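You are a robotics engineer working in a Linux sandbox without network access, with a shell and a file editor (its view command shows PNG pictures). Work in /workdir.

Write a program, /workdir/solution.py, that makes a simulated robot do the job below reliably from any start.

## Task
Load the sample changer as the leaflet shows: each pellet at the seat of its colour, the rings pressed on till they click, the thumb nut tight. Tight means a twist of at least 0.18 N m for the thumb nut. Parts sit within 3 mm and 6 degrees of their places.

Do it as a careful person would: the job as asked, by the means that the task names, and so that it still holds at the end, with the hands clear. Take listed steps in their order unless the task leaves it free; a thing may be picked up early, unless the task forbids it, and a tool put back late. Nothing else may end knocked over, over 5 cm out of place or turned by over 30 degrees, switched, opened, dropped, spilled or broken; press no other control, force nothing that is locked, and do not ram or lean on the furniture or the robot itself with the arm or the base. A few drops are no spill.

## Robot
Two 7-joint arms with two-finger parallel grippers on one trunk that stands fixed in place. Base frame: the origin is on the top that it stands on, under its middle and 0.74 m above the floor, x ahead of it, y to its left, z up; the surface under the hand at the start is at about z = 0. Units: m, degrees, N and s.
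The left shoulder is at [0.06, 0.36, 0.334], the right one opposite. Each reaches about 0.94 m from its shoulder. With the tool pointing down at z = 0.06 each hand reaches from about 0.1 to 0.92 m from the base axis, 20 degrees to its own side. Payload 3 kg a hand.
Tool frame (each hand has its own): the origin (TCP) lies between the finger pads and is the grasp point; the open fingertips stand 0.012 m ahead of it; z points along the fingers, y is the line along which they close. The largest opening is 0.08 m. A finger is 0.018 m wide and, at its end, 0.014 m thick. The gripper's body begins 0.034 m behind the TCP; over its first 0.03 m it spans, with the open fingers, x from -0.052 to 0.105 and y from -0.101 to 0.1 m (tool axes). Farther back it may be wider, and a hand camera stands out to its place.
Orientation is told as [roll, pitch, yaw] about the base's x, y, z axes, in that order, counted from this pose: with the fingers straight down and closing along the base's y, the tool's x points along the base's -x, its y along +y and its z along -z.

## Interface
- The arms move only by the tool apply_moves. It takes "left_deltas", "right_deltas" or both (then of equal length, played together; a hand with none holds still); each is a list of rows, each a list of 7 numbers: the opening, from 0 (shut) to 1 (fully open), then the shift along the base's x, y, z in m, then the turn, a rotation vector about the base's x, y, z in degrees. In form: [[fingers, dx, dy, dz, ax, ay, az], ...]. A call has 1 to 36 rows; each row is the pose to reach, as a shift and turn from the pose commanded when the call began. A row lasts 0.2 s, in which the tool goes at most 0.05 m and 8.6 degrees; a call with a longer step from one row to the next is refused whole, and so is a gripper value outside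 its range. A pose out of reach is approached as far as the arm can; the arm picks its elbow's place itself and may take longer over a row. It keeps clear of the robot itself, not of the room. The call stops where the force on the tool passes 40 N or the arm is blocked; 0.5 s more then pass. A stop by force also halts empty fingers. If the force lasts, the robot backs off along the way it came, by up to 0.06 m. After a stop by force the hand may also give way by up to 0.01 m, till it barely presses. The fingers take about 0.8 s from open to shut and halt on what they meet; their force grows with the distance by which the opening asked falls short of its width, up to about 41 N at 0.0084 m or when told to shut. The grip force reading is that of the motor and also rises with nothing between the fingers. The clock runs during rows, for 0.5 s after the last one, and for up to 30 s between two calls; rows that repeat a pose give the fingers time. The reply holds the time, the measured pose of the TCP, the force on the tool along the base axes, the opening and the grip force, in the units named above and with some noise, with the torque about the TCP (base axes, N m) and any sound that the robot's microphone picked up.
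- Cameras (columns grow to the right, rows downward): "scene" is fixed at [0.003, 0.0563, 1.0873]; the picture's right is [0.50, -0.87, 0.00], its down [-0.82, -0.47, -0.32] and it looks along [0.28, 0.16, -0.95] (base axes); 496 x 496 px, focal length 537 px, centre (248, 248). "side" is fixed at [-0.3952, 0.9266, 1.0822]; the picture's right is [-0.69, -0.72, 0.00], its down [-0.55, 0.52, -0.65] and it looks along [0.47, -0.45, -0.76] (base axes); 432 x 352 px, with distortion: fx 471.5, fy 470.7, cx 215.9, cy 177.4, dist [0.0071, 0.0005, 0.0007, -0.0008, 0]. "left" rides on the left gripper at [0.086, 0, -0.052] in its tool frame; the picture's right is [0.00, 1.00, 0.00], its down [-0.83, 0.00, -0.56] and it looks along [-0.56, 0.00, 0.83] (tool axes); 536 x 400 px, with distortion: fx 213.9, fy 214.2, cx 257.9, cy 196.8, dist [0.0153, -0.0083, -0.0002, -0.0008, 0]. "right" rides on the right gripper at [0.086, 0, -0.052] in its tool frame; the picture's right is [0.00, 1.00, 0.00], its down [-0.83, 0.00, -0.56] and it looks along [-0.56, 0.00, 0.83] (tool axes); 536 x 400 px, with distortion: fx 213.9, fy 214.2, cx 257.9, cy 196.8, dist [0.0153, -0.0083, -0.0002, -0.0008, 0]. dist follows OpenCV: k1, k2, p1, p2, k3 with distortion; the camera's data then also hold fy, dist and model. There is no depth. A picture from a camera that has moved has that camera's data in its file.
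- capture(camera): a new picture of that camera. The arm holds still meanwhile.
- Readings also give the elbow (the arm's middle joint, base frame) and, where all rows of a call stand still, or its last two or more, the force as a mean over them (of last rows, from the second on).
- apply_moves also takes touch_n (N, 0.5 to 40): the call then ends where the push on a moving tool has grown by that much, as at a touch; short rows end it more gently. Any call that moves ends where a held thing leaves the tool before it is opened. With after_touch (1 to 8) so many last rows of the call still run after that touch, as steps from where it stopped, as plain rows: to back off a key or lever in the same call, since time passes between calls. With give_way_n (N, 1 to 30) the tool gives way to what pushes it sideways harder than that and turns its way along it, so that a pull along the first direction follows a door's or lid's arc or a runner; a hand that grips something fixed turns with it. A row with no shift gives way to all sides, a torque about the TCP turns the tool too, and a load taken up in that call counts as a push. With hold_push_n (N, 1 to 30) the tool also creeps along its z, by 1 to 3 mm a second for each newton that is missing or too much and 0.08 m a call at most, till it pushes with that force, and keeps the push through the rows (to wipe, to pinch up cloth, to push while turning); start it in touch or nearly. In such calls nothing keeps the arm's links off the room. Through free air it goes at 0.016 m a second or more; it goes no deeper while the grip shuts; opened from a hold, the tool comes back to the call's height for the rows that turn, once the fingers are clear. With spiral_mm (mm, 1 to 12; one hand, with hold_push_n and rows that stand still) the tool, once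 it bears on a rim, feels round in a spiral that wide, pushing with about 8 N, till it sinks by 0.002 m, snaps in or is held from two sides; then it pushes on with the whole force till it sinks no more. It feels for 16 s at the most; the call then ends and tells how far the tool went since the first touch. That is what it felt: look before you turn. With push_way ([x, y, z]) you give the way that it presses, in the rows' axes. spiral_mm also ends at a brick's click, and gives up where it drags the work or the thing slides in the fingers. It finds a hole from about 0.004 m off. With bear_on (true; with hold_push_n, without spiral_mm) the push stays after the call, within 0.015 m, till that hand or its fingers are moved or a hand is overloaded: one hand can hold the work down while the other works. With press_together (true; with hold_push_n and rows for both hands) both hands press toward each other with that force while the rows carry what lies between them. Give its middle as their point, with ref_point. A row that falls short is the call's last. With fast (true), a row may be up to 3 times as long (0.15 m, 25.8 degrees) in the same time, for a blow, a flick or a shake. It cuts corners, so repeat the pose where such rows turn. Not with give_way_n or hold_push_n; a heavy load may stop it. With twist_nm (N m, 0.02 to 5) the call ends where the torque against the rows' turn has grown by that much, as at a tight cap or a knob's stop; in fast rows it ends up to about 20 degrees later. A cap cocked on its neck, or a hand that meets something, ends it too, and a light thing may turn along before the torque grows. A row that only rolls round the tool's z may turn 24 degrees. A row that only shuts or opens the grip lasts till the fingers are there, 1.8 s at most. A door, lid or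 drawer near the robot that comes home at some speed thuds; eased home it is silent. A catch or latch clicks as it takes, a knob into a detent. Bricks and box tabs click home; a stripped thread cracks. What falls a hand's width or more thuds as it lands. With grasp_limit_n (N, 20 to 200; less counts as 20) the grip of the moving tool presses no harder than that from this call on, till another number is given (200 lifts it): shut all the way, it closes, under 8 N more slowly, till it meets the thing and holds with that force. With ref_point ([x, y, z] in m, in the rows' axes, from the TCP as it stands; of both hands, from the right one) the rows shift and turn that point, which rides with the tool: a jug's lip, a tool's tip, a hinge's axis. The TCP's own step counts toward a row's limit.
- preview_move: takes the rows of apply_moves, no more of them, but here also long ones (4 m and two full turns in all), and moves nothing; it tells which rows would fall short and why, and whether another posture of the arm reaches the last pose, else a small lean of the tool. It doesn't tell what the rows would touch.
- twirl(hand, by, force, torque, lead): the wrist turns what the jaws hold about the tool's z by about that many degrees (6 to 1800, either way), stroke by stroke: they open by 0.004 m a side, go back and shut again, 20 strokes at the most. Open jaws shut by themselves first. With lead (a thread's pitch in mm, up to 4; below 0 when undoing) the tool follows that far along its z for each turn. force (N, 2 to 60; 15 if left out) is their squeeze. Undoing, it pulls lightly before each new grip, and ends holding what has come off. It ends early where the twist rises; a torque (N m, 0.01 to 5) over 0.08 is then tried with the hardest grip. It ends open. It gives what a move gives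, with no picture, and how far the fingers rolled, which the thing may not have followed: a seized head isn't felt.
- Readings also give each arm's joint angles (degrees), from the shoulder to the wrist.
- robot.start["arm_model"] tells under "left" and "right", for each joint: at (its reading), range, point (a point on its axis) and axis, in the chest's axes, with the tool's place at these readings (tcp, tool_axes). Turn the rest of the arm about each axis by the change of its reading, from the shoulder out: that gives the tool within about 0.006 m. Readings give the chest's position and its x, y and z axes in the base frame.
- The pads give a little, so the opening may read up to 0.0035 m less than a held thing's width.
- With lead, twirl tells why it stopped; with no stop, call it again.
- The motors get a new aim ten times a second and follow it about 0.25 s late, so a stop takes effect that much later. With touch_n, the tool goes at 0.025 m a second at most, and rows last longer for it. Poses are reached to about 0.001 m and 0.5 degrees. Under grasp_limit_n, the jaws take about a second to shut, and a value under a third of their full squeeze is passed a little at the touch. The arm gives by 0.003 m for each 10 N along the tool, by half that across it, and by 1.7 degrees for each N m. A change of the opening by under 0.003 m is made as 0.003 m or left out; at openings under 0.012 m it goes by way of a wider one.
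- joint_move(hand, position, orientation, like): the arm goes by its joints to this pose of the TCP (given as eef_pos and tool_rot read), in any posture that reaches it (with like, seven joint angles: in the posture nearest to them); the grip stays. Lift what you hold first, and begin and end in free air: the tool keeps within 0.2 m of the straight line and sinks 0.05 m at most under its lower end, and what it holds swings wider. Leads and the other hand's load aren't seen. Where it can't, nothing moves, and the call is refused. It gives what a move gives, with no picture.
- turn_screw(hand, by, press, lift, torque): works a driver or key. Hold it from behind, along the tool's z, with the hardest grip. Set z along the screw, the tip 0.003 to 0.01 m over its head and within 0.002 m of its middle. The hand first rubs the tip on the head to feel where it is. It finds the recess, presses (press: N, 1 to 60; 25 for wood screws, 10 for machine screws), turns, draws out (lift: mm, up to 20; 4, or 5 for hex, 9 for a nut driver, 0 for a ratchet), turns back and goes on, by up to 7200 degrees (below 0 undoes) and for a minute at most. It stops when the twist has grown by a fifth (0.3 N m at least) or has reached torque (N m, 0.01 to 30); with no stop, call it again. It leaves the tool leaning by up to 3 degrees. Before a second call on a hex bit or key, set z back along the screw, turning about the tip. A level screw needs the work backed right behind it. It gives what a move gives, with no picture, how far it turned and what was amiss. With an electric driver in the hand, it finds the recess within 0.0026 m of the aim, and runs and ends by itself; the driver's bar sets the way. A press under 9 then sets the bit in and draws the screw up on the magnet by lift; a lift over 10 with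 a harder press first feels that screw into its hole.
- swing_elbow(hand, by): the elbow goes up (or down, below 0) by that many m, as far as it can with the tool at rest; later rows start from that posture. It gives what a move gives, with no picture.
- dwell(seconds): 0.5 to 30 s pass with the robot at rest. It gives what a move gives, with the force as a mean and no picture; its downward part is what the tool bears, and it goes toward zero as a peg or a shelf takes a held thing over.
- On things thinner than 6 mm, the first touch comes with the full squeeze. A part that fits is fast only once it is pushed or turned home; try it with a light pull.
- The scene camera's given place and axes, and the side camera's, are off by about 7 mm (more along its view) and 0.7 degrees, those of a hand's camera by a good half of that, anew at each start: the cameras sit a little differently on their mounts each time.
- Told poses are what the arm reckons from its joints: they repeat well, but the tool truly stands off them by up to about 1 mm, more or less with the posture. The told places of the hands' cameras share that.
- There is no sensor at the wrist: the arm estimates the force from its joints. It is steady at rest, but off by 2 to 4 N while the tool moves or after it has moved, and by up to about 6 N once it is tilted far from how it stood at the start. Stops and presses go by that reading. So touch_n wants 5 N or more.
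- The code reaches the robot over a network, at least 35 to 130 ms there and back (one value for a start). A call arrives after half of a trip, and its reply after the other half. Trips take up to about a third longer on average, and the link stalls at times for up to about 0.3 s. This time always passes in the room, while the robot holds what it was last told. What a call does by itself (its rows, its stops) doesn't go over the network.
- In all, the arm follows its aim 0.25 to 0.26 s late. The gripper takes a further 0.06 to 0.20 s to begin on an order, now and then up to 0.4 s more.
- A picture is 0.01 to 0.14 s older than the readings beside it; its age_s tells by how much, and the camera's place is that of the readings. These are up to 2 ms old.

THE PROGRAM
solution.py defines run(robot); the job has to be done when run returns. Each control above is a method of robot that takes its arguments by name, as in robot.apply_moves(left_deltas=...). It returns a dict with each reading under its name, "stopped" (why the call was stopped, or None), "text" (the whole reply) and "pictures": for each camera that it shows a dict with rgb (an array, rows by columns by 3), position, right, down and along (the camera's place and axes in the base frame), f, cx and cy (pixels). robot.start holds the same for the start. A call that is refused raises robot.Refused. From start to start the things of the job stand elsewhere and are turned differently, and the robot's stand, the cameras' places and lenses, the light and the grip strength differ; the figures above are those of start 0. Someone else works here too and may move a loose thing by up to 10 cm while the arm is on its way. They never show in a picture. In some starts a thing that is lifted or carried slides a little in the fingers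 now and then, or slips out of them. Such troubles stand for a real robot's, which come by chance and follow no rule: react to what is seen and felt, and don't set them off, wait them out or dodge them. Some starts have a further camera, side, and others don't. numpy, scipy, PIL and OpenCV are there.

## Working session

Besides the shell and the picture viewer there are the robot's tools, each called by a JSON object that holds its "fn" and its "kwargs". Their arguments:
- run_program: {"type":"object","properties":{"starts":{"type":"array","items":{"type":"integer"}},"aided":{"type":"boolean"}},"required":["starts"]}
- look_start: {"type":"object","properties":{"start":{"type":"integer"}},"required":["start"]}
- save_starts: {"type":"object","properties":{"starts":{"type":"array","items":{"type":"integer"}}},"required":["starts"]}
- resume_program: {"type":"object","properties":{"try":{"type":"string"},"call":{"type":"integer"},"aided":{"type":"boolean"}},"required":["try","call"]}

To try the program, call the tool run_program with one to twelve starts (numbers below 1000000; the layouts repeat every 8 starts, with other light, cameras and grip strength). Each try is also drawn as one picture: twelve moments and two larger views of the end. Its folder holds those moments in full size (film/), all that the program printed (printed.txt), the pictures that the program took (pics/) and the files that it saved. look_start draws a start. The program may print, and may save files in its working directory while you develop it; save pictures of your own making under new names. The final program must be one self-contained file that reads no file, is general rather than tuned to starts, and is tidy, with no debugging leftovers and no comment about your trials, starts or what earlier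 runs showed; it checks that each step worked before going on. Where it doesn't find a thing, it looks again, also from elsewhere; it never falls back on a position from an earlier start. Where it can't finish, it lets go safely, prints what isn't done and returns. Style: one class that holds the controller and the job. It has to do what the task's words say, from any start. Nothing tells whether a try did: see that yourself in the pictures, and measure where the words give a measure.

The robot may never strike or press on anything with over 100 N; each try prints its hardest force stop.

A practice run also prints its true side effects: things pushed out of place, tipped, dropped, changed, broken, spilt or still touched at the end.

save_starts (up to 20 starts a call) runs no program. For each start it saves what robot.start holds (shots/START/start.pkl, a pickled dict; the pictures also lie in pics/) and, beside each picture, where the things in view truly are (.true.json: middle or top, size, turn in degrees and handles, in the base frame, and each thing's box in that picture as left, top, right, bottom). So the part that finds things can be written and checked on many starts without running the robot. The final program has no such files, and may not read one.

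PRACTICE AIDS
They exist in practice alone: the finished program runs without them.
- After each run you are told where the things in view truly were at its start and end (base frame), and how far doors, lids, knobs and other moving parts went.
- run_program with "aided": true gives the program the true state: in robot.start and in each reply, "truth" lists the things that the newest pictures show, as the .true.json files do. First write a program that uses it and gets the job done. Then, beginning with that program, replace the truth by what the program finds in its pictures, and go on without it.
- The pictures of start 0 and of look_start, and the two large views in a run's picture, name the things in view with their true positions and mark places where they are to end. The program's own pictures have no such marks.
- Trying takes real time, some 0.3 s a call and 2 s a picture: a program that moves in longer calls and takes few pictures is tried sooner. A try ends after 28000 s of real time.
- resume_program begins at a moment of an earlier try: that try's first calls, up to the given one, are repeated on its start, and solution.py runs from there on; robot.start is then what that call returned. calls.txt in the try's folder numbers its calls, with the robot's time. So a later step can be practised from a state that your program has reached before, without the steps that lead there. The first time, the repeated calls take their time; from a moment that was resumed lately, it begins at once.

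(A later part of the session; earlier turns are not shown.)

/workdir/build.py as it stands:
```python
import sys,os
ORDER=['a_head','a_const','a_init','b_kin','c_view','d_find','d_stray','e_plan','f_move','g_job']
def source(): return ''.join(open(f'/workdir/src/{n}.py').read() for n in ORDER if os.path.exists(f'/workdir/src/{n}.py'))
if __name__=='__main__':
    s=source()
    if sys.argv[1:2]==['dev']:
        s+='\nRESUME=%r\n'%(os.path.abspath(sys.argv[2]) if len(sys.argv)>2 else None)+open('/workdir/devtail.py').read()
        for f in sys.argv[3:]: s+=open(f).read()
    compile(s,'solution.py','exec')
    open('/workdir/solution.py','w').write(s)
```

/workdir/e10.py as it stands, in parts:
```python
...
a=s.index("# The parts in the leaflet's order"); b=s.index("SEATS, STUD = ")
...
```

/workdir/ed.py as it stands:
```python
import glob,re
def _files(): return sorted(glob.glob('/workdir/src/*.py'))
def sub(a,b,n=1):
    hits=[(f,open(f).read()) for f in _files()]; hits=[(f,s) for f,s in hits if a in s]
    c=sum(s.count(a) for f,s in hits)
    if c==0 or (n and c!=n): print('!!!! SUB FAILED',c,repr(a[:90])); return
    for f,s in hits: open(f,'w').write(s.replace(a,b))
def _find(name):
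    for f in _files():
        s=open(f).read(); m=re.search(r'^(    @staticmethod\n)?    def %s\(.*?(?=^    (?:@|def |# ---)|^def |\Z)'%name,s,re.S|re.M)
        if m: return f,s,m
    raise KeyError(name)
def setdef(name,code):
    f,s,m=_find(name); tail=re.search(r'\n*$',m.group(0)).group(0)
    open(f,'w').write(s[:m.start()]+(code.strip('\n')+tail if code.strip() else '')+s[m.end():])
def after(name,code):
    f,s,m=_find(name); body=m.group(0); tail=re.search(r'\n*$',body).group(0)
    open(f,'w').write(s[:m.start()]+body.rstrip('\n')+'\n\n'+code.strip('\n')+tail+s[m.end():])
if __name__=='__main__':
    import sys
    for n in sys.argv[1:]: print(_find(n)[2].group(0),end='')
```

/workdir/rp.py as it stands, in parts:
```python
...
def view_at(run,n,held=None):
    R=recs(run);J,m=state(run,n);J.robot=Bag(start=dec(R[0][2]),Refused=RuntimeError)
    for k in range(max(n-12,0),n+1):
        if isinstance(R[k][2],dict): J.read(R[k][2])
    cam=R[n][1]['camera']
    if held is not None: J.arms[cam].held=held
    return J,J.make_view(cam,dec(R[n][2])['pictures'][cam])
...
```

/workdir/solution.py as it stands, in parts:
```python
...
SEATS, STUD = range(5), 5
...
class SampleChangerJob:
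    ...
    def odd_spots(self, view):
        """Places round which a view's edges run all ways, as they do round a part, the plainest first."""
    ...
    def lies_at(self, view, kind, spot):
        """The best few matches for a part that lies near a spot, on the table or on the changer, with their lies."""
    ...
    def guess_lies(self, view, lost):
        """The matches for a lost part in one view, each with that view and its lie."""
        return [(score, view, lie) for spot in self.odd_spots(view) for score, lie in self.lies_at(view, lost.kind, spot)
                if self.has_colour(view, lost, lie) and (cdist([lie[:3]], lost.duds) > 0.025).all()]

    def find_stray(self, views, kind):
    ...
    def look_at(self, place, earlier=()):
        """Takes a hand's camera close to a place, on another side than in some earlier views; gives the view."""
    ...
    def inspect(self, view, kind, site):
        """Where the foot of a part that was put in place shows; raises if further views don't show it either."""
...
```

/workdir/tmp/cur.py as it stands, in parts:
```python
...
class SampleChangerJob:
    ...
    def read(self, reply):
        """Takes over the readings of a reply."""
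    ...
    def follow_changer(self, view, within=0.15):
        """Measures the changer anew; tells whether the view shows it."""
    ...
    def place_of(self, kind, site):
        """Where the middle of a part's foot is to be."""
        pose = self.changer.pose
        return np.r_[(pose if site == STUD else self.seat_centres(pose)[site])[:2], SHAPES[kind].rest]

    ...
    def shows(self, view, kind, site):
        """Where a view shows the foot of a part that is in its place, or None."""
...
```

View /workdir/tmp/b.png

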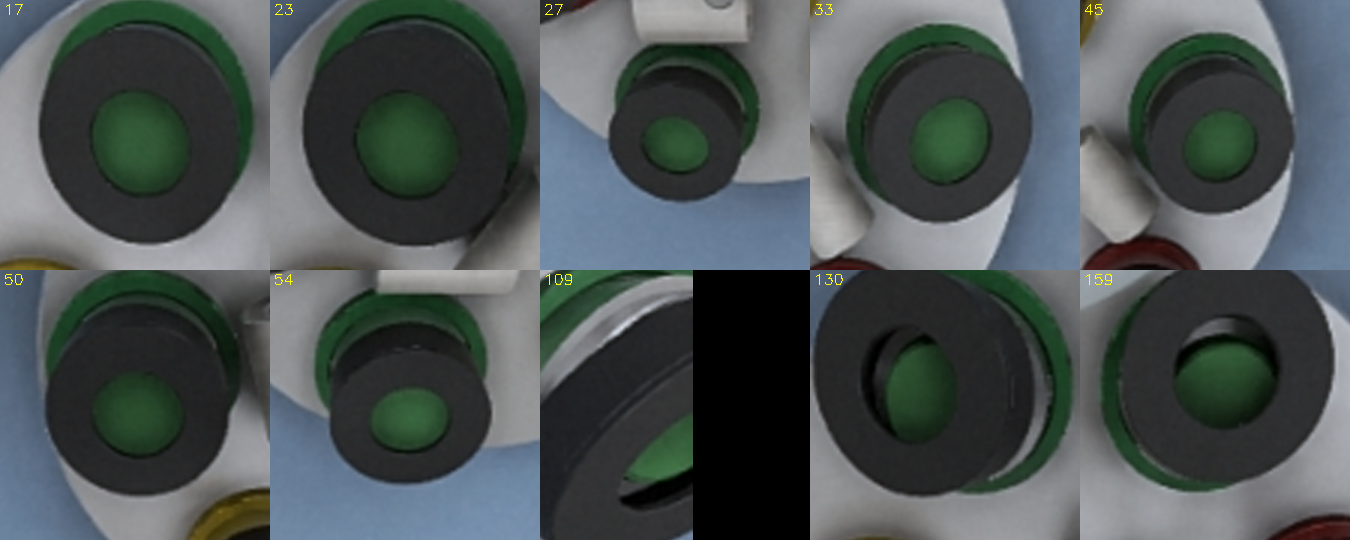

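```bash
cd /workdir && grep -h "= inspect (.*ring)" runs/01[6-9]*/log.txt runs/02[1-4]*/log.txt | sed -E 's/.*\[ *([^ ]+) +([^ ]+) +([^ ]+) *\].*/\3/' | sort -n | uniq -c | tr '\n' ' '; echo; grep -c "> press_ring" runs/01[6-9]*/log.txt runs/02[1-4]*/log.txt | tr '\n' ' '
cat > t36.py <<'EOF'
from rp import *
import re
for run in sys.argv[1:]:
    L=open(f'runs/{run}/log.txt').read()
    ns=sorted(set(int(x) for x in re.findall(r'fit_changer \(view(\d+)',L)))
    if run.startswith('033'): ns=[n for n in ns if n<170]
    for n in ns:
        J,v=view_at(run,n)
        if not all('ring' in s for s in J.sites[:5]) or 'cover' in J.sites[5]: continue
        if not J.follow_changer(v): continue
        out=[]
        for s in range(5):
            f=J.shows(v,'ring',s); out.append('   -   ' if f is None else '%4.1f/%.1f'%((f[2]-.0435)*1e3,np.linalg.norm((f-J.place_of('ring',s))[:2])*1e3))
        print(run[:3],n,v.tool_pos.round(2),*out)
EOF
python t36.py 033_start104
```

```text
      2 0.0434       5 0.0435       7 0.0436       5 0.0437       7 0.0438       9 0.0439       1 0.044       3 0.0441       1 0.0442       3 0.0444       1 0.0446 
runs/019_start103/log.txt:0 runs/019_start104/log.txt:0 runs/019_start105/log.txt:0 runs/019_start106/log.txt:0 runs/019_start107/log.txt:0 runs/019_start108/log.txt:0 runs/019_start109/log.txt:0 runs/021_start110/log.txt:0 runs/021_start115/log.txt:0 runs/023_start110/log.txt:0 runs/024_start110/log.txt:0 033 17 [0.24 0.25 0.15]  0.1/0.2  0.4/0.2  0.7/0.5 -0.1/0.2  2.3/0.7
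033 23 [0.25 0.25 0.15]  0.2/0.2  0.4/0.3  0.7/0.5  0.6/0.4  2.6/0.3
033 27 [0.29 0.25 0.19] -0.4/0.3  0.7/0.4  2.7/0.5  0.7/0.2  1.2/0.4
033 33 [0.21 0.23 0.19]  2.2/0.3  0.7/0.0  1.2/0.1  0.8/0.3  1.0/0.3
033 45 [0.25 0.23 0.19]  1.3/0.3  0.9/0.3  0.6/0.1  0.4/0.4  1.9/0.4
033 50 [0.29 0.23 0.15]  0.5/0.4  0.4/0.3  0.4/0.6  1.2/0.6  1.9/0.3
033 54 [0.26 0.19 0.15]  0.4/0.5  0.4/0.3  0.6/0.6  1.0/0.1  1.9/0.0
033 124 [0.24 0.25 0.15]  0.7/0.2  0.4/0.2  0.6/0.5  0.8/0.1    -   
033 130 [0.24 0.25 0.14]  0.6/0.1  0.2/0.2  0.3/0.5  1.2/0.1    -   
033 134 [0.28 0.25 0.19]  0.1/0.5  0.4/0.3  2.4/0.6  0.5/0.6  0.8/0.6
033 139 [0.2  0.27 0.19]  3.2/0.6  1.2/0.2  1.0/0.1  0.8/0.5    -   
033 153 [0.24 0.25 0.14]    -       -       -       -       -   
033 159 [0.25 0.25 0.15]  1.0/0.5  0.7/0.2  0.9/0.3  0.5/0.3    -   
033 163 [0.29 0.25 0.19]  0.8/0.2  0.1/0.2  1.4/0.2  1.1/0.4  4.8/0.3
033 168 [0.21 0.23 0.19]  0.5/0.6  1.1/0.3  1.5/0.2 -0.0/0.4    -   
```

```bash
cd /workdir && python t36.py 019_start104; grep -n -E "snap|heard" runs/019_start104/log.txt | sed -E 's/^([0-9]+): +(#[0-9]+).*-> (\[[^]]*\]).*(heard[^}]*).*/\2 \3 \4/' | cut -c1-150; sed -n 565,580p runs/019_start104/log.txt | cut -c1-200
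```

```text
019 474 [0.21 0.19 0.11]  0.2/0.8  0.5/0.2  0.6/0.6  0.9/0.4 -0.2/0.1
019 491 [0.24 0.25 0.15]  0.1/0.5  0.4/0.2  0.8/0.7  1.2/0.5  0.2/0.3
019 500 [0.24 0.25 0.15] -0.5/0.5  0.3/0.2  0.0/0.6  0.6/0.5 -0.3/0.2
019 514 [0.24 0.25 0.14]    -       -       -       -       -   
#351 [293.  273.9  58.5] heard': 'snap', 'stopped in row 13 (right hand)': "the force on the tool changed by as much as was asked; the commanded pose 
#380 [232.4 310.9  59.8] heard': 'snap', 'stopped in row 12 (right hand)': "the force on the tool changed by as much as was asked; the commanded pose 
#408 [277.3 203.8  59.8] heard': 'snap', 'stopped in row 11 (right hand)': "the force on the tool changed by as much as was asked; the commanded pose 
#441 [178.2 264.4  61.5] heard': 'snap', 'stopped in row 11 (right hand)': "the force on the tool changed by as much as was asked; the commanded pose 
#469 [210.8 193.3  61.3] heard': 'snap', 'stopped in row 8 (left hand)': "the force on the tool changed by as much as was asked; the commanded pose no
   #402 t585 r2.4 joint r dq[-3  0  3  0 -2  0  1]  -> [277.8 203.8 104.7] [   0.    -0.1 -172.9] F[ 0.3 -1.1 -0.2] w0.0406  
 = measure_grip (view404, {kind=ring colour=black grip=[-0.0001 -0.     -0.0162  0.    ] site=4 tries=1}) -> ([-0.0001  0.     -0.0162  0.0003], 0.9016) cpu0.1
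 = fit_changer (view404, [0.2376 0.2498 0.404  0.    ]) -> ([0.2369 0.2495 0.4033 0.0003], 0.9888) cpu0.0
   #405 t587 r1.7 apply r n1 g0.00 d[ -0.8  -0.2 -23.1] {'touch_n': 8} -> [277.  203.6  81.5] [   0.     0.  -172.9] F[ 1.3  0.5 -0.2] w0.0406  
   #406 t589 r1.8 apply r n5 g0.00 d[ -0.  -0. -12.] {'touch_n': 8} -> [277.1 203.4  69.5] [   0.     0.  -172.9] F[ 0.2 -1.3  0.9] w0.0406  
   #407 t592 r3.8 apply r n12 g0.00 d[  0.    0.  -13.8] {'touch_n': 8} -> [277.  204.2  61.1] [   0.     0.  -172.9] F[-0.8 -2.4  2.1] w0.0406 STOP stopped in row 11 (right hand): the force on the to
   #408 t595 r5.2 apply r n14 g0.00 d[  0.   0. -20.] {'touch_n': 32} -> [277.3 203.8  59.8] [   0.1    0.3 -173.1] F[ 0.2 -1.3  1.3] w0.0406 STOP stopped in row 11 (right hand): the force on the tool
   #409 t595 r1.4 apply r n1 g0.00 d[0. 0. 2.]  -> [277.1 203.8  61.1] [   0.1    0.2 -173. ] F[-0.4 -1.  -2.1] w0.0406  
   #410 t596 r1.0 apply r n1 g0.62 d[0. 0. 0.]  -> [277.1 203.9  61.2] [   0.1    0.2 -173. ] F[-0.4 -1.  -0.7] w0.0506  
   #411 t598 r0.9 apply r n3 g0.62 d[ 0.   0.  43.5]  -> [277.3 203.7 104.7] [   0.1    0.2 -173. ] F[-0.3 -1.8 -0.5] w0.0506  
 = fit_changer (view413, [0.2369 0.2495 0.4033 0.    ]) -> ([0.2371 0.2495 0.4035 0.0001], 1) cpu0.0
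 = fit_part ((view413), ring) -> ([0.2771 0.2039 0.0436], 0.7893) cpu0.0
 = fit_part ((view413), ring) -> ([0.2772 0.2039 0.0437], 0.7896) cpu0.0
 = fit_part ((view413), ring) -> ([0.2772 0.2039 0.0438], 0.7983) cpu0.0
 = inspect (right, ring) -> [0.2772 0.2039 0.0438] cpu0.1
state 413
```

```bash
cd /workdir && cat > e21.py <<'EOF'
from ed import *
setdef('review','''
    def review(self):
        """Makes sure that a part which fell near the changer knocked nothing out of its seat."""
        sites = [site for site in SEATS if self.sites[site] and "cover" not in self.sites[STUD]]
        view = self.look_at(self.changer.pose) if sites else None
        for site in sites:
            self.inspect(view, self.sites[site][-1], site)
        self.disturbed = False
''')
EOF
python e21.py; python build.py; awk 'length>120{print FILENAME": "FNR": "length}' src/*.py; python -m pyflakes solution.py 2>&1 | head; cat src/b_kin.py src/c_view.py
```

```text
src/d_stray.py: 112: 121
python3.13: No module named pyflakes
    # ---------------------------------------------------------------- kinematics

    @staticmethod
    def turn(axis, angle):
        """Rotation matrices about a coordinate axis, for one angle or an array of them."""
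        angle = np.asarray(angle, float)
        k = "xyz".index(axis)
        i, j = (k + 1) % 3, (k + 2) % 3
        rot = np.zeros(angle.shape + (3, 3))
        rot[..., k, k] = 1
        rot[..., i, i] = rot[..., j, j] = np.cos(angle)
        rot[..., j, i] = np.sin(angle)
        rot[..., i, j] = -rot[..., j, i]
        return rot

    def attitude(self, yaw, pitch=0.0):
        """Tool axes with the camera looking toward yaw; a positive pitch leans it to look more steeply."""
        return self.turn("z", yaw) @ self.turn("y", pitch) @ TOOL_DOWN

    def links(self, q):
        """Rotation and shift of each link from the stretched pose, for postures q (n by 7)."""
        rot, shift = np.tile(np.eye(3), (len(q), 1, 1)), np.zeros((len(q), 3))
        rots, shifts = [], []
        for i, axis in enumerate(JOINT_AXES):
            turned = rot @ self.turn(axis, q[:, i])
            shift = shift + (rot - turned) @ JOINT_POINTS[i]
            rot = turned
            rots.append(rot)
            shifts.append(shift)
        return np.stack(rots, 1), np.stack(shifts, 1)

    def tool_pose(self, arm, q):
        rots, shifts = self.links(q)
        pos = (rots[:, 6] @ TOOL_POINT + shifts[:, 6]) * arm.mirror + arm.shoulder
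        return pos, rots[:, 6] * np.outer(arm.mirror, arm.mirror)

    def postures(self, arm, pos, rot, spacing=0.25):
        """Postures for a pose of the tool, spaced along the swing of the elbow; the last joint may be out of range."""
        q7 = np.radians(np.arange(-180, 180, 0.5))
        rot6 = (rot * np.outer(arm.mirror, arm.mirror)) @ self.turn("z", -q7)
        wrist = (pos - arm.shoulder) * arm.mirror - rot6 @ (TOOL_POINT - JOINT_POINTS[5])
        a, b, c = ELBOW_OFFSET, UPPER_ARM, FOREARM
        bend = ((wrist ** 2).sum(1) - 2 * a * a - b * b - c * c) / (2 * np.hypot(b * c - a * a, a * (b + c)))
        q4 = np.arctan2(a * (b + c), b * c - a * a) + np.arccos(bend.clip(-1, 1))
        u, v = a * np.cos(q4) - b * np.sin(q4) - a, a * np.sin(q4) + b * np.cos(q4) + c
        local = np.einsum("nji,nj->ni", rot6, wrist)
        sine = -local[:, 1] / u
        first = np.arcsin(sine.clip(-1, 1))
        found = []
        for q5 in (first, np.pi - first):
            q6 = np.arctan2(u * np.cos(q5), v) - np.arctan2(local[:, 0], local[:, 2])
            rot3 = rot6 @ self.turn("y", -q6) @ self.turn("z", -q5) @ self.turn("y", -q4)
            for side in (1, -1):
                found.append(np.c_[np.arctan2(side * rot3[:, 1, 2], side * rot3[:, 0, 2]),
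                                   side * np.arccos(rot3[:, 2, 2].clip(-1, 1)),
                                   np.arctan2(side * rot3[:, 2, 1], -side * rot3[:, 2, 0]), q4, q5, q6, q7])
        q = (np.vstack(found) - arm.low) % (2 * np.pi) + arm.low
        q = q[np.tile((abs(bend) < 1) & (abs(sine) < 1), 4) & (self.leeway(arm, q, 6) > 0.04)]
        q = q[np.argsort(abs(np.sin(q[:, 4] / 2)))]
        kept = []
        while len(q):
            kept.append(q[0])
            q = q[abs(q - q[0])[:, :6].max(1) > spacing]
        return np.reshape(kept, (-1, 7))

    @staticmethod
    def leeway(arm, q, joints=7):
        """The least angle by which a joint can still turn."""
        return np.minimum(q - arm.low, arm.high - q)[:, :joints].min(1)

    def rolled(self, arm, q, step=12):
        """Each posture with the last joint at angles all over its range."""
        rolls = np.arange(arm.low[6] + 0.12, arm.high[6] - 0.11, np.radians(step))
        return np.c_[np.repeat(q[:, :6], len(rolls), 0), np.tile(rolls, len(q))]

    def jacobian(self, q):
        rots, shifts = self.links(q)
        axes = np.stack([rots[:, i, :, "xyz".index(axis)] for i, axis in enumerate(JOINT_AXES)], 1)
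        points = np.einsum("nijk,ik->nij", rots, JOINT_POINTS) + shifts
        tip = rots[:, 6] @ TOOL_POINT + shifts[:, 6]
        return np.concatenate([np.cross(axes, tip[:, None] - points), axes], 2).transpose(0, 2, 1)

    def follow(self, arm, q, shift, steps=4):
        """The postures that the least joint motion leads to while the tool is shifted in a straight line."""
        twist = np.zeros((len(q), 6, 1))
        twist[:, :3, 0] = shift * arm.mirror / steps
        for _ in range(steps):
            jac = self.jacobian(q)
            gram = jac @ jac.transpose(0, 2, 1) + 1e-5 * np.eye(6)
            q = q + (jac.transpose(0, 2, 1) @ np.linalg.solve(gram, twist))[..., 0]
        return q

    def balls(self, arm, q):
        """Centres and radii of the balls that enclose an arm and its gripper, without the fingers."""
        rots, shifts = self.links(q)
        link = np.r_[ARM_BALLS[:, 0].astype(int), np.full(len(HAND_BALLS), 6)]
        local = np.vstack([ARM_BALLS[:, 1:4], HAND_BALLS[:, :3] + TOOL_POINT])
        centres = np.einsum("nbjk,bk->nbj", rots[:, link], local) + shifts[:, link]
        return centres * arm.mirror + arm.shoulder, np.r_[ARM_BALLS[:, 4], HAND_BALLS[:, 3]]


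    # ---------------------------------------------------------------- pictures

    @staticmethod
    def white_balance(rgb):
        """Channel gains that make grey things grey, from the two commonest tints: grey and the blue top."""
        logs = np.log(cv2.GaussianBlur(rgb.astype(np.float32), (0, 0), 1.5).reshape(-1, 3) + 4)
        tint = logs[:, 2] - logs[:, 0]
        casts = np.arange(-0.3, 0.3, 0.005)
        sample = tint[::7, None]
        grey = np.exp(-((sample - casts) / 0.04) ** 2).mean(0)
        blue = np.exp(-((sample - casts - TABLE_TINT) / 0.06) ** 2).mean(0)
        cast = casts[np.argmax(np.log(grey + 0.004) + np.log(blue + 0.004) - ((casts + 0.04) / 0.2) ** 2)]
        neutral = np.median(logs[abs(tint - cast) < 0.05] - logs[abs(tint - cast) < 0.05, 1:2], axis=0)
        return np.exp(neutral.mean() - neutral).astype(np.float32)

    @staticmethod
    def camera_axes(picture):
        u, _, vt = np.linalg.svd(np.array([picture["right"], picture["down"], picture["along"]]).T)
        return u @ vt

    def make_view(self, name, picture):
        """A picture with its camera's pose, its edges and the pixels that the robot doesn't hide."""
        if name not in self.gains:
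            self.gains[name] = self.white_balance(picture["rgb"])
        image = picture["rgb"].astype(np.float32) * self.gains[name]
        view = Bag(name=name, image=image, smooth=cv2.GaussianBlur(image, (0, 0), 0.7),
                   pos=np.array(picture["position"]), rot=self.camera_axes(picture),
                   focal=np.array([picture["f"], picture.get("fy", picture["f"])]),
                   centre=np.array([picture["cx"], picture["cy"]]) - 0.5,
                   dist=np.array(picture.get("dist", np.zeros(5))))
        if name in HANDS:
            arm = self.arms[name]
            view.tool_pos, view.tool_rot = arm.pos.copy(), view.rot @ arm.mount_rot.T
            self.pose_camera(view, arm.calibration)
        view.flow = self.edge_field(view.smooth)
        view.clear = self.unhidden(view, *self.robot_balls(name))
        for arm in self.arms.values():
            if arm.held:
                load = self.load_balls(arm.held, sheet=False)
                view.clear *= self.unhidden(view, arm.pos + load[:, :3] @ arm.rot.T, load[:, 3])
        return view

    def close_up(self, view):
        """A hand's view for what is between its fingers, which nothing but these can hide."""
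        fingers = self.finger_balls(self.arms[view.name].width, fine=True)
        clear = self.unhidden(view, view.tool_pos + fingers[:, :3] @ view.tool_rot.T, fingers[:, 3])
        return Bag(**vars(view) | {"clear": clear})

    def pose_camera(self, view, calibration):
        """Sets a hand camera's pose from the tool's, with a small shift and turn of the camera on its mount."""
        arm = self.arms[view.name]
        view.pos = view.tool_pos + view.tool_rot @ (arm.mount_pos + calibration[:3])
        view.rot = view.tool_rot @ Rotation.from_rotvec(calibration[3:]).as_matrix() @ arm.mount_rot

    @staticmethod
    def edge_field(image, floor=EDGE_FLOOR):
        """Per pixel a complex number: twice the gradient's angle, and a length that tends to 1 on edges."""
        root = np.sqrt(image.clip(0) + 6)
        grad = cv2.Sobel(root, -1, 1, 0, scale=1 / 8) + 1j * cv2.Sobel(root, -1, 0, 1, scale=1 / 8)
        field = (grad ** 2).sum(2)
        return (field / (abs(field) + floor ** 2)).astype(np.complex64)

    @staticmethod
    def project(view, points):
        """Pixel column and row of points; far outside the picture for those beside or behind the camera."""
        local = (points - view.pos) @ view.rot
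        depth = np.maximum(local[..., 2], 1e-6)
        x, y = local[..., 0] / depth, local[..., 1] / depth
        x, y = x.clip(-2, 2), y.clip(-2, 2)
        k1, k2, p1, p2, k3 = view.dist
        r2 = x * x + y * y
        scale = 1 + r2 * (k1 + r2 * (k2 + r2 * k3))
        bent = np.stack([x * scale + 2 * p1 * x * y + p2 * (r2 + 2 * x * x),
                         y * scale + p1 * (r2 + 2 * y * y) + 2 * p2 * x * y], -1)
        return np.where(local[..., 2:] > 1e-6, bent * view.focal + view.centre, -100.0)

    @staticmethod
    def rays(view, pixels):
        matrix = np.array([[view.focal[0], 0, view.centre[0]], [0, view.focal[1], view.centre[1]], [0, 0, 1]])
        flat = cv2.undistortPoints(np.array(pixels, float).reshape(-1, 1, 2), matrix, view.dist)[:, 0]
        rays = np.c_[flat, np.ones(len(flat))] @ view.rot.T
        return rays / np.linalg.norm(rays, axis=1)[:, None]

    @staticmethod
    def sample(image, pixels):
        """Interpolated values of an image at an array of pixels; zero outside."""
        if np.iscomplexobj(image):
            pair = SampleChangerJob.sample(image.view(np.float32).reshape(image.shape + (2,)), pixels)
            return pair[..., 0] + 1j * pair[..., 1]
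        flat = pixels.reshape(-1, 2).astype(np.float32)
        padded = np.vstack([flat, np.zeros((-len(flat) % 1024 or 1024, 2), np.float32)]).reshape(-1, 1024, 2)
        values = cv2.remap(image, padded, None, cv2.INTER_LINEAR)
        return values.reshape((-1,) + image.shape[2:])[:len(flat)].reshape(pixels.shape[:-1] + image.shape[2:])

    def robot_balls(self, camera):
        """Centres and radii of balls round all of the robot that can get in a camera's way."""
        centres, radii = [STAND_BALLS[:, :3]], [STAND_BALLS[:, 3]]
        for arm in self.arms.values():
            own = arm.name == camera
            body, size = self.balls(arm, arm.q[None])
            fingers = self.finger_balls(arm.width, fine=own)
            keep = slice(WRIST_BALL if own else None)
            centres += [body[0, keep], arm.foot[:, :3], arm.pos + fingers[:, :3] @ arm.rot.T]
            radii += [size[keep], arm.foot[:, 3], fingers[:, 3]]
        return np.vstack(centres), np.concatenate(radii)

    def unhidden(self, view, centres, radii):
        """1 for the pixels in which none of the balls stands in front of what may stand on the table, else 0."""
        centres = centres - view.pos
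        outside = np.linalg.norm(centres, axis=1) > radii + 0.005
        centres, radii = centres[outside], radii[outside]
        rows, cols = view.image.shape[:2]
        grid = np.stack(np.meshgrid(np.arange(1.5, cols, 4), np.arange(1.5, rows, 4)), -1)
        rays = self.rays(view, grid)
        along = rays @ centres.T
        chords = radii ** 2 + along ** 2 - (centres ** 2).sum(1)
        heights = view.pos[2] + (along - np.sqrt(chords.clip(0))) * rays[:, 2:]
        hidden = ((along > 0) & (chords > 0) & ((heights > 0.026) | (along < 0.14))).any(1)
        clear = cv2.resize((~hidden).reshape(grid.shape[:2]).astype(np.float32), None, fx=4, fy=4)[:rows, :cols]
        clear[:2] = clear[-2:] = clear[:, :2] = clear[:, -2:] = 0
        return np.ascontiguousarray(clear)

    @staticmethod
    def finger_balls(width, fine=False):
        """Balls that enclose both fingers at an opening, in the tool frame."""
        balls = (FINGER_OUTLINE if fine else FINGER_BALLS) + [0, width / 2, 0, 0]
        return np.vstack([balls, balls * [1, -1, 1, 1]])

    @staticmethod
    def grid(centre, half, step, z):
        """Points of a level square; the first index runs along y, the second along x."""
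        line = np.arange(-half, half + step / 2, step)
        x, y = np.meshgrid(centre[0] + line, centre[1] + line)
        return np.stack([x, y, np.full_like(x, z)], -1)

    @staticmethod
    def grain(view, points):
        """The length on a level surface that one pixel spans at these points, along the line of sight."""
        sight = points - view.pos
        depth = np.maximum(sight @ view.rot[:, 2], 0)
        return np.sqrt(depth * np.linalg.norm(sight, axis=-1)) * np.linalg.norm(sight, axis=-1) / (
            np.maximum(-sight[..., 2], 1e-3) * view.focal[0])

    # ---------------------------------------------------------------- table, wall and leaflet

    def table_seen(self, views, points):
        """Per point, in how many views the table's top shows behind it, and in how many something else."""
        table, other = np.zeros(points.shape[:-1], np.float32), np.zeros(points.shape[:-1], np.float32)
        for view in views:
            logs = np.log(cv2.medianBlur(view.smooth, 5) + 4)
            tint = logs[..., 2] - logs[..., 0]
            green = logs[..., 1] - (logs[..., 0] + logs[..., 2]) / 2
            blue = (abs(tint - TABLE_TINT - 0.04) < 0.19) & (abs(green) < 0.1)
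            blue = cv2.morphologyEx(blue.astype(np.float32), cv2.MORPH_OPEN, np.ones((7, 7), np.uint8))
            pixels = self.project(view, points)
            steep = (view.pos[2] - points[..., 2]) > 0.22 * np.linalg.norm(view.pos - points, axis=-1)
            usable = (self.sample(view.clear, pixels) > 0.99) & steep
            shows = self.sample(blue, pixels) > 0.5
            table += usable & shows
            other += usable & ~shows
        return table, other

    def find_wall(self, views):
        """Fits the table's top to the views; the wall stands along its far edge."""
        step = 0.01
        points = self.grid((0.3, 0), 1.3, step, 0)
        table, other = self.table_seen(views, points)
        evidence = np.minimum(table, 2) - 0.25 * np.minimum(other, 3) * (table == 0)
        middle = (len(points) - 1) / 2
        best = -np.inf
        for degrees in np.arange(-80, 80, 1.0):
            matrix = cv2.getRotationMatrix2D((middle, middle), degrees, 1)
            box = tuple(int(round(side / step)) for side in TABLE_SIZE)
            score = cv2.boxFilter(cv2.warpAffine(evidence.astype(np.float32), matrix, evidence.shape), -1, box,
                                  borderType=cv2.BORDER_CONSTANT)
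            _, top, _, place = cv2.minMaxLoc(score)
            if top > best:
                best = top
                axes = self.turn("z", np.radians(degrees))
                self.table = Bag(yaw=np.radians(degrees), axes=axes,
                                 centre=[0.3, 0, 0] + axes @ np.r_[np.array(place) - middle, 0] * step)
        cells = self.grid((0, 0), max(TABLE_SIZE) / 2, 0.025, 0.015).reshape(-1, 3)
        cells = cells @ self.table.axes.T + self.table.centre
        self.cells = cells[self.on_table(cells) & ~self.under_robot(cells)]
        self.unseen = np.ones(len(self.cells))
        table, other = self.table_seen(views, self.cells * [1, 1, 0])
        self.bare = table > other

    def on_table(self, points, margin=0.0):
        local = (points - self.table.centre) @ self.table.axes
        return (abs(local[..., :2]) < np.array(TABLE_SIZE) / 2 - margin).all(-1)

    def under_robot(self, points):
        feet = np.vstack([STAND_BALLS[:1]] + [arm.foot[arm.foot[:, 2] < 0.03] for arm in self.arms.values()])
        return (cdist(points[:, :2], feet[:, :2]) < feet[:, 3]).any(1)

    def find_leaflet(self, views):
        """Finds the leaning sheet as the slope behind which no view shows the table, then fits its borders."""
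        step, (width, depth, height) = 0.008, LEAFLET_SIZE
        levels = np.linspace(0.01, height - 0.04, 6)
        feet = self.grid((0, 0), 0.72, step, 0) @ self.table.axes.T + self.table.centre
        free = [(self.table_seen(views, feet + z * UP)[0] > 0).astype(np.float32) for z in levels]
        found = []
        for angle in np.radians(np.arange(-40, 40.1, 2.0)):
            local = self.grid((0, 0), 0.32, step, 0) @ self.turn("z", angle)
            score = 0
            for z, layer in zip(levels, free):
                ahead, beside = z * depth / height - local[..., 0], abs(local[..., 1]) - width / 2
                sheet = (abs(ahead) < 0.008) & (beside < -0.008)
                front = (abs(ahead - 0.028) < 0.008) & (beside < 0)
                sides = (abs(ahead) < 0.02) & (abs(beside - 0.02) < 0.012)
                kernel = front / front.sum() + 0.5 * sides / sides.sum() - 1.5 * sheet / sheet.sum()
                score = score + cv2.filter2D(layer, -1, kernel.astype(np.float32), borderType=cv2.BORDER_CONSTANT)
            _, top, _, (col, row) = cv2.minMaxLoc(np.where(self.on_table(feet, 0.1), score, -9))
            found.append((top / len(levels), *feet[row, col, :2], angle + self.table.yaw))
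        score, *pose = max(found)
        if score < 0.3:
            return
        corners = np.array([[0, width / 2, 0.005], [0, -width / 2, 0.005],
                            [depth, -width / 2, height], [depth, width / 2, height]])
        borders = np.repeat(np.roll(corners, -1, 0) - corners, 30, 0)
        points = np.repeat(corners, 30, 0) + borders * np.tile(np.linspace(0.03, 0.97, 30), 4)[:, None]
        plain = [Bag(**vars(view) | {"smooth": cv2.medianBlur(view.image.clip(0, 255).astype(np.uint8), 7)
                                     .astype(np.float32)}) for view in views]
        pose, _, _ = self.fit(plain, lambda view, _: (points, borders), self.image_on_table, pose,
                              (0.02, 0.02, 0.08), (12, 9, 7, 5, 4))
        self.leaflet = Bag(foot=np.r_[pose[:2], 0], axes=self.turn("z", pose[2]))

    def image_on_table(self, view, pose, points):
        """Pixels of the points of a thing that stands at x, y, turned by an angle."""
        return self.project(view, points @ self.turn("z", pose[2]).T + [pose[0], pose[1], 0])

    def behind_leaflet(self, view, points):
        """Whether the sheet stands between the camera and the points."""
        if self.leaflet is None:
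            return np.zeros(points.shape[:-1], bool)
        width, depth, height = LEAFLET_SIZE
        eye, local = ((p - self.leaflet.foot) @ self.leaflet.axes for p in (view.pos, points))
        front_eye, front = (p @ [-height, 0, depth] - 0.003 for p in (eye, local))
        cross = eye + (local - eye) * (front_eye / (front_eye - front + 1e-12))[..., None]
        within = (abs(cross[..., 1]) < width / 2 + 0.012) & (abs(cross[..., 2] - height / 2) < height / 2 + 0.02)
        return (front_eye * front < 0) & within
```

```bash
cd /workdir && cat > e22.py <<'EOF'
from ed import *
sub("""        return [(score, view, lie) for spot in self.odd_spots(view) for score, lie in self.lies_at(view, lost.kind, spot)
                if self.has_colour""","""        return [(score, view, lie) for spot in self.odd_spots(view)
                for score, lie in self.lies_at(view, lost.kind, spot)
                if self.has_colour""")
EOF
python e22.py; python build.py; cat > unused.py <<'EOF'
import ast,re,collections
s=open('solution.py').read();t=ast.parse(s)
names=[n.name for n in ast.walk(t) if isinstance(n,ast.FunctionDef)]
for n in t.body:
    if isinstance(n,ast.Assign): names+=[x.id for x in ast.walk(n.targets[0]) if isinstance(x,ast.Name)]
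    if isinstance(n,(ast.Import,ast.ImportFrom)): names+=[a.asname or a.name for a in n.names]
print('once:',[n for n in names if len(re.findall(r'\b'+n+r'\b',s))<2])
print('dupes:',[n for n,c in collections.Counter(names).items() if c>1])
for f in ast.walk(t):
    if isinstance(f,ast.FunctionDef):
        st={x.id for x in ast.walk(f) if isinstance(x,ast.Name) and isinstance(x.ctx,ast.Store)}|{a.arg for a in f.args.args}
        ld={x.id for x in ast.walk(f) if isinstance(x,ast.Name) and isinstance(x.ctx,ast.Load)}
        u=st-ld-{'_'}
        if u: print(f.name,u)
print('long',[i for i,l in enumerate(s.split('\n')) if len(l)>120], 'triple blank',s.count('\n\n\n'))
EOF
python unused.py; python build.py dev
```

```text
once: ['__init__']
dupes: ['run', 'advance', 'image_of']
rolled {'self'}
seat_centres {'self'}
holds_for {'self'}
long [] triple blank 3
```

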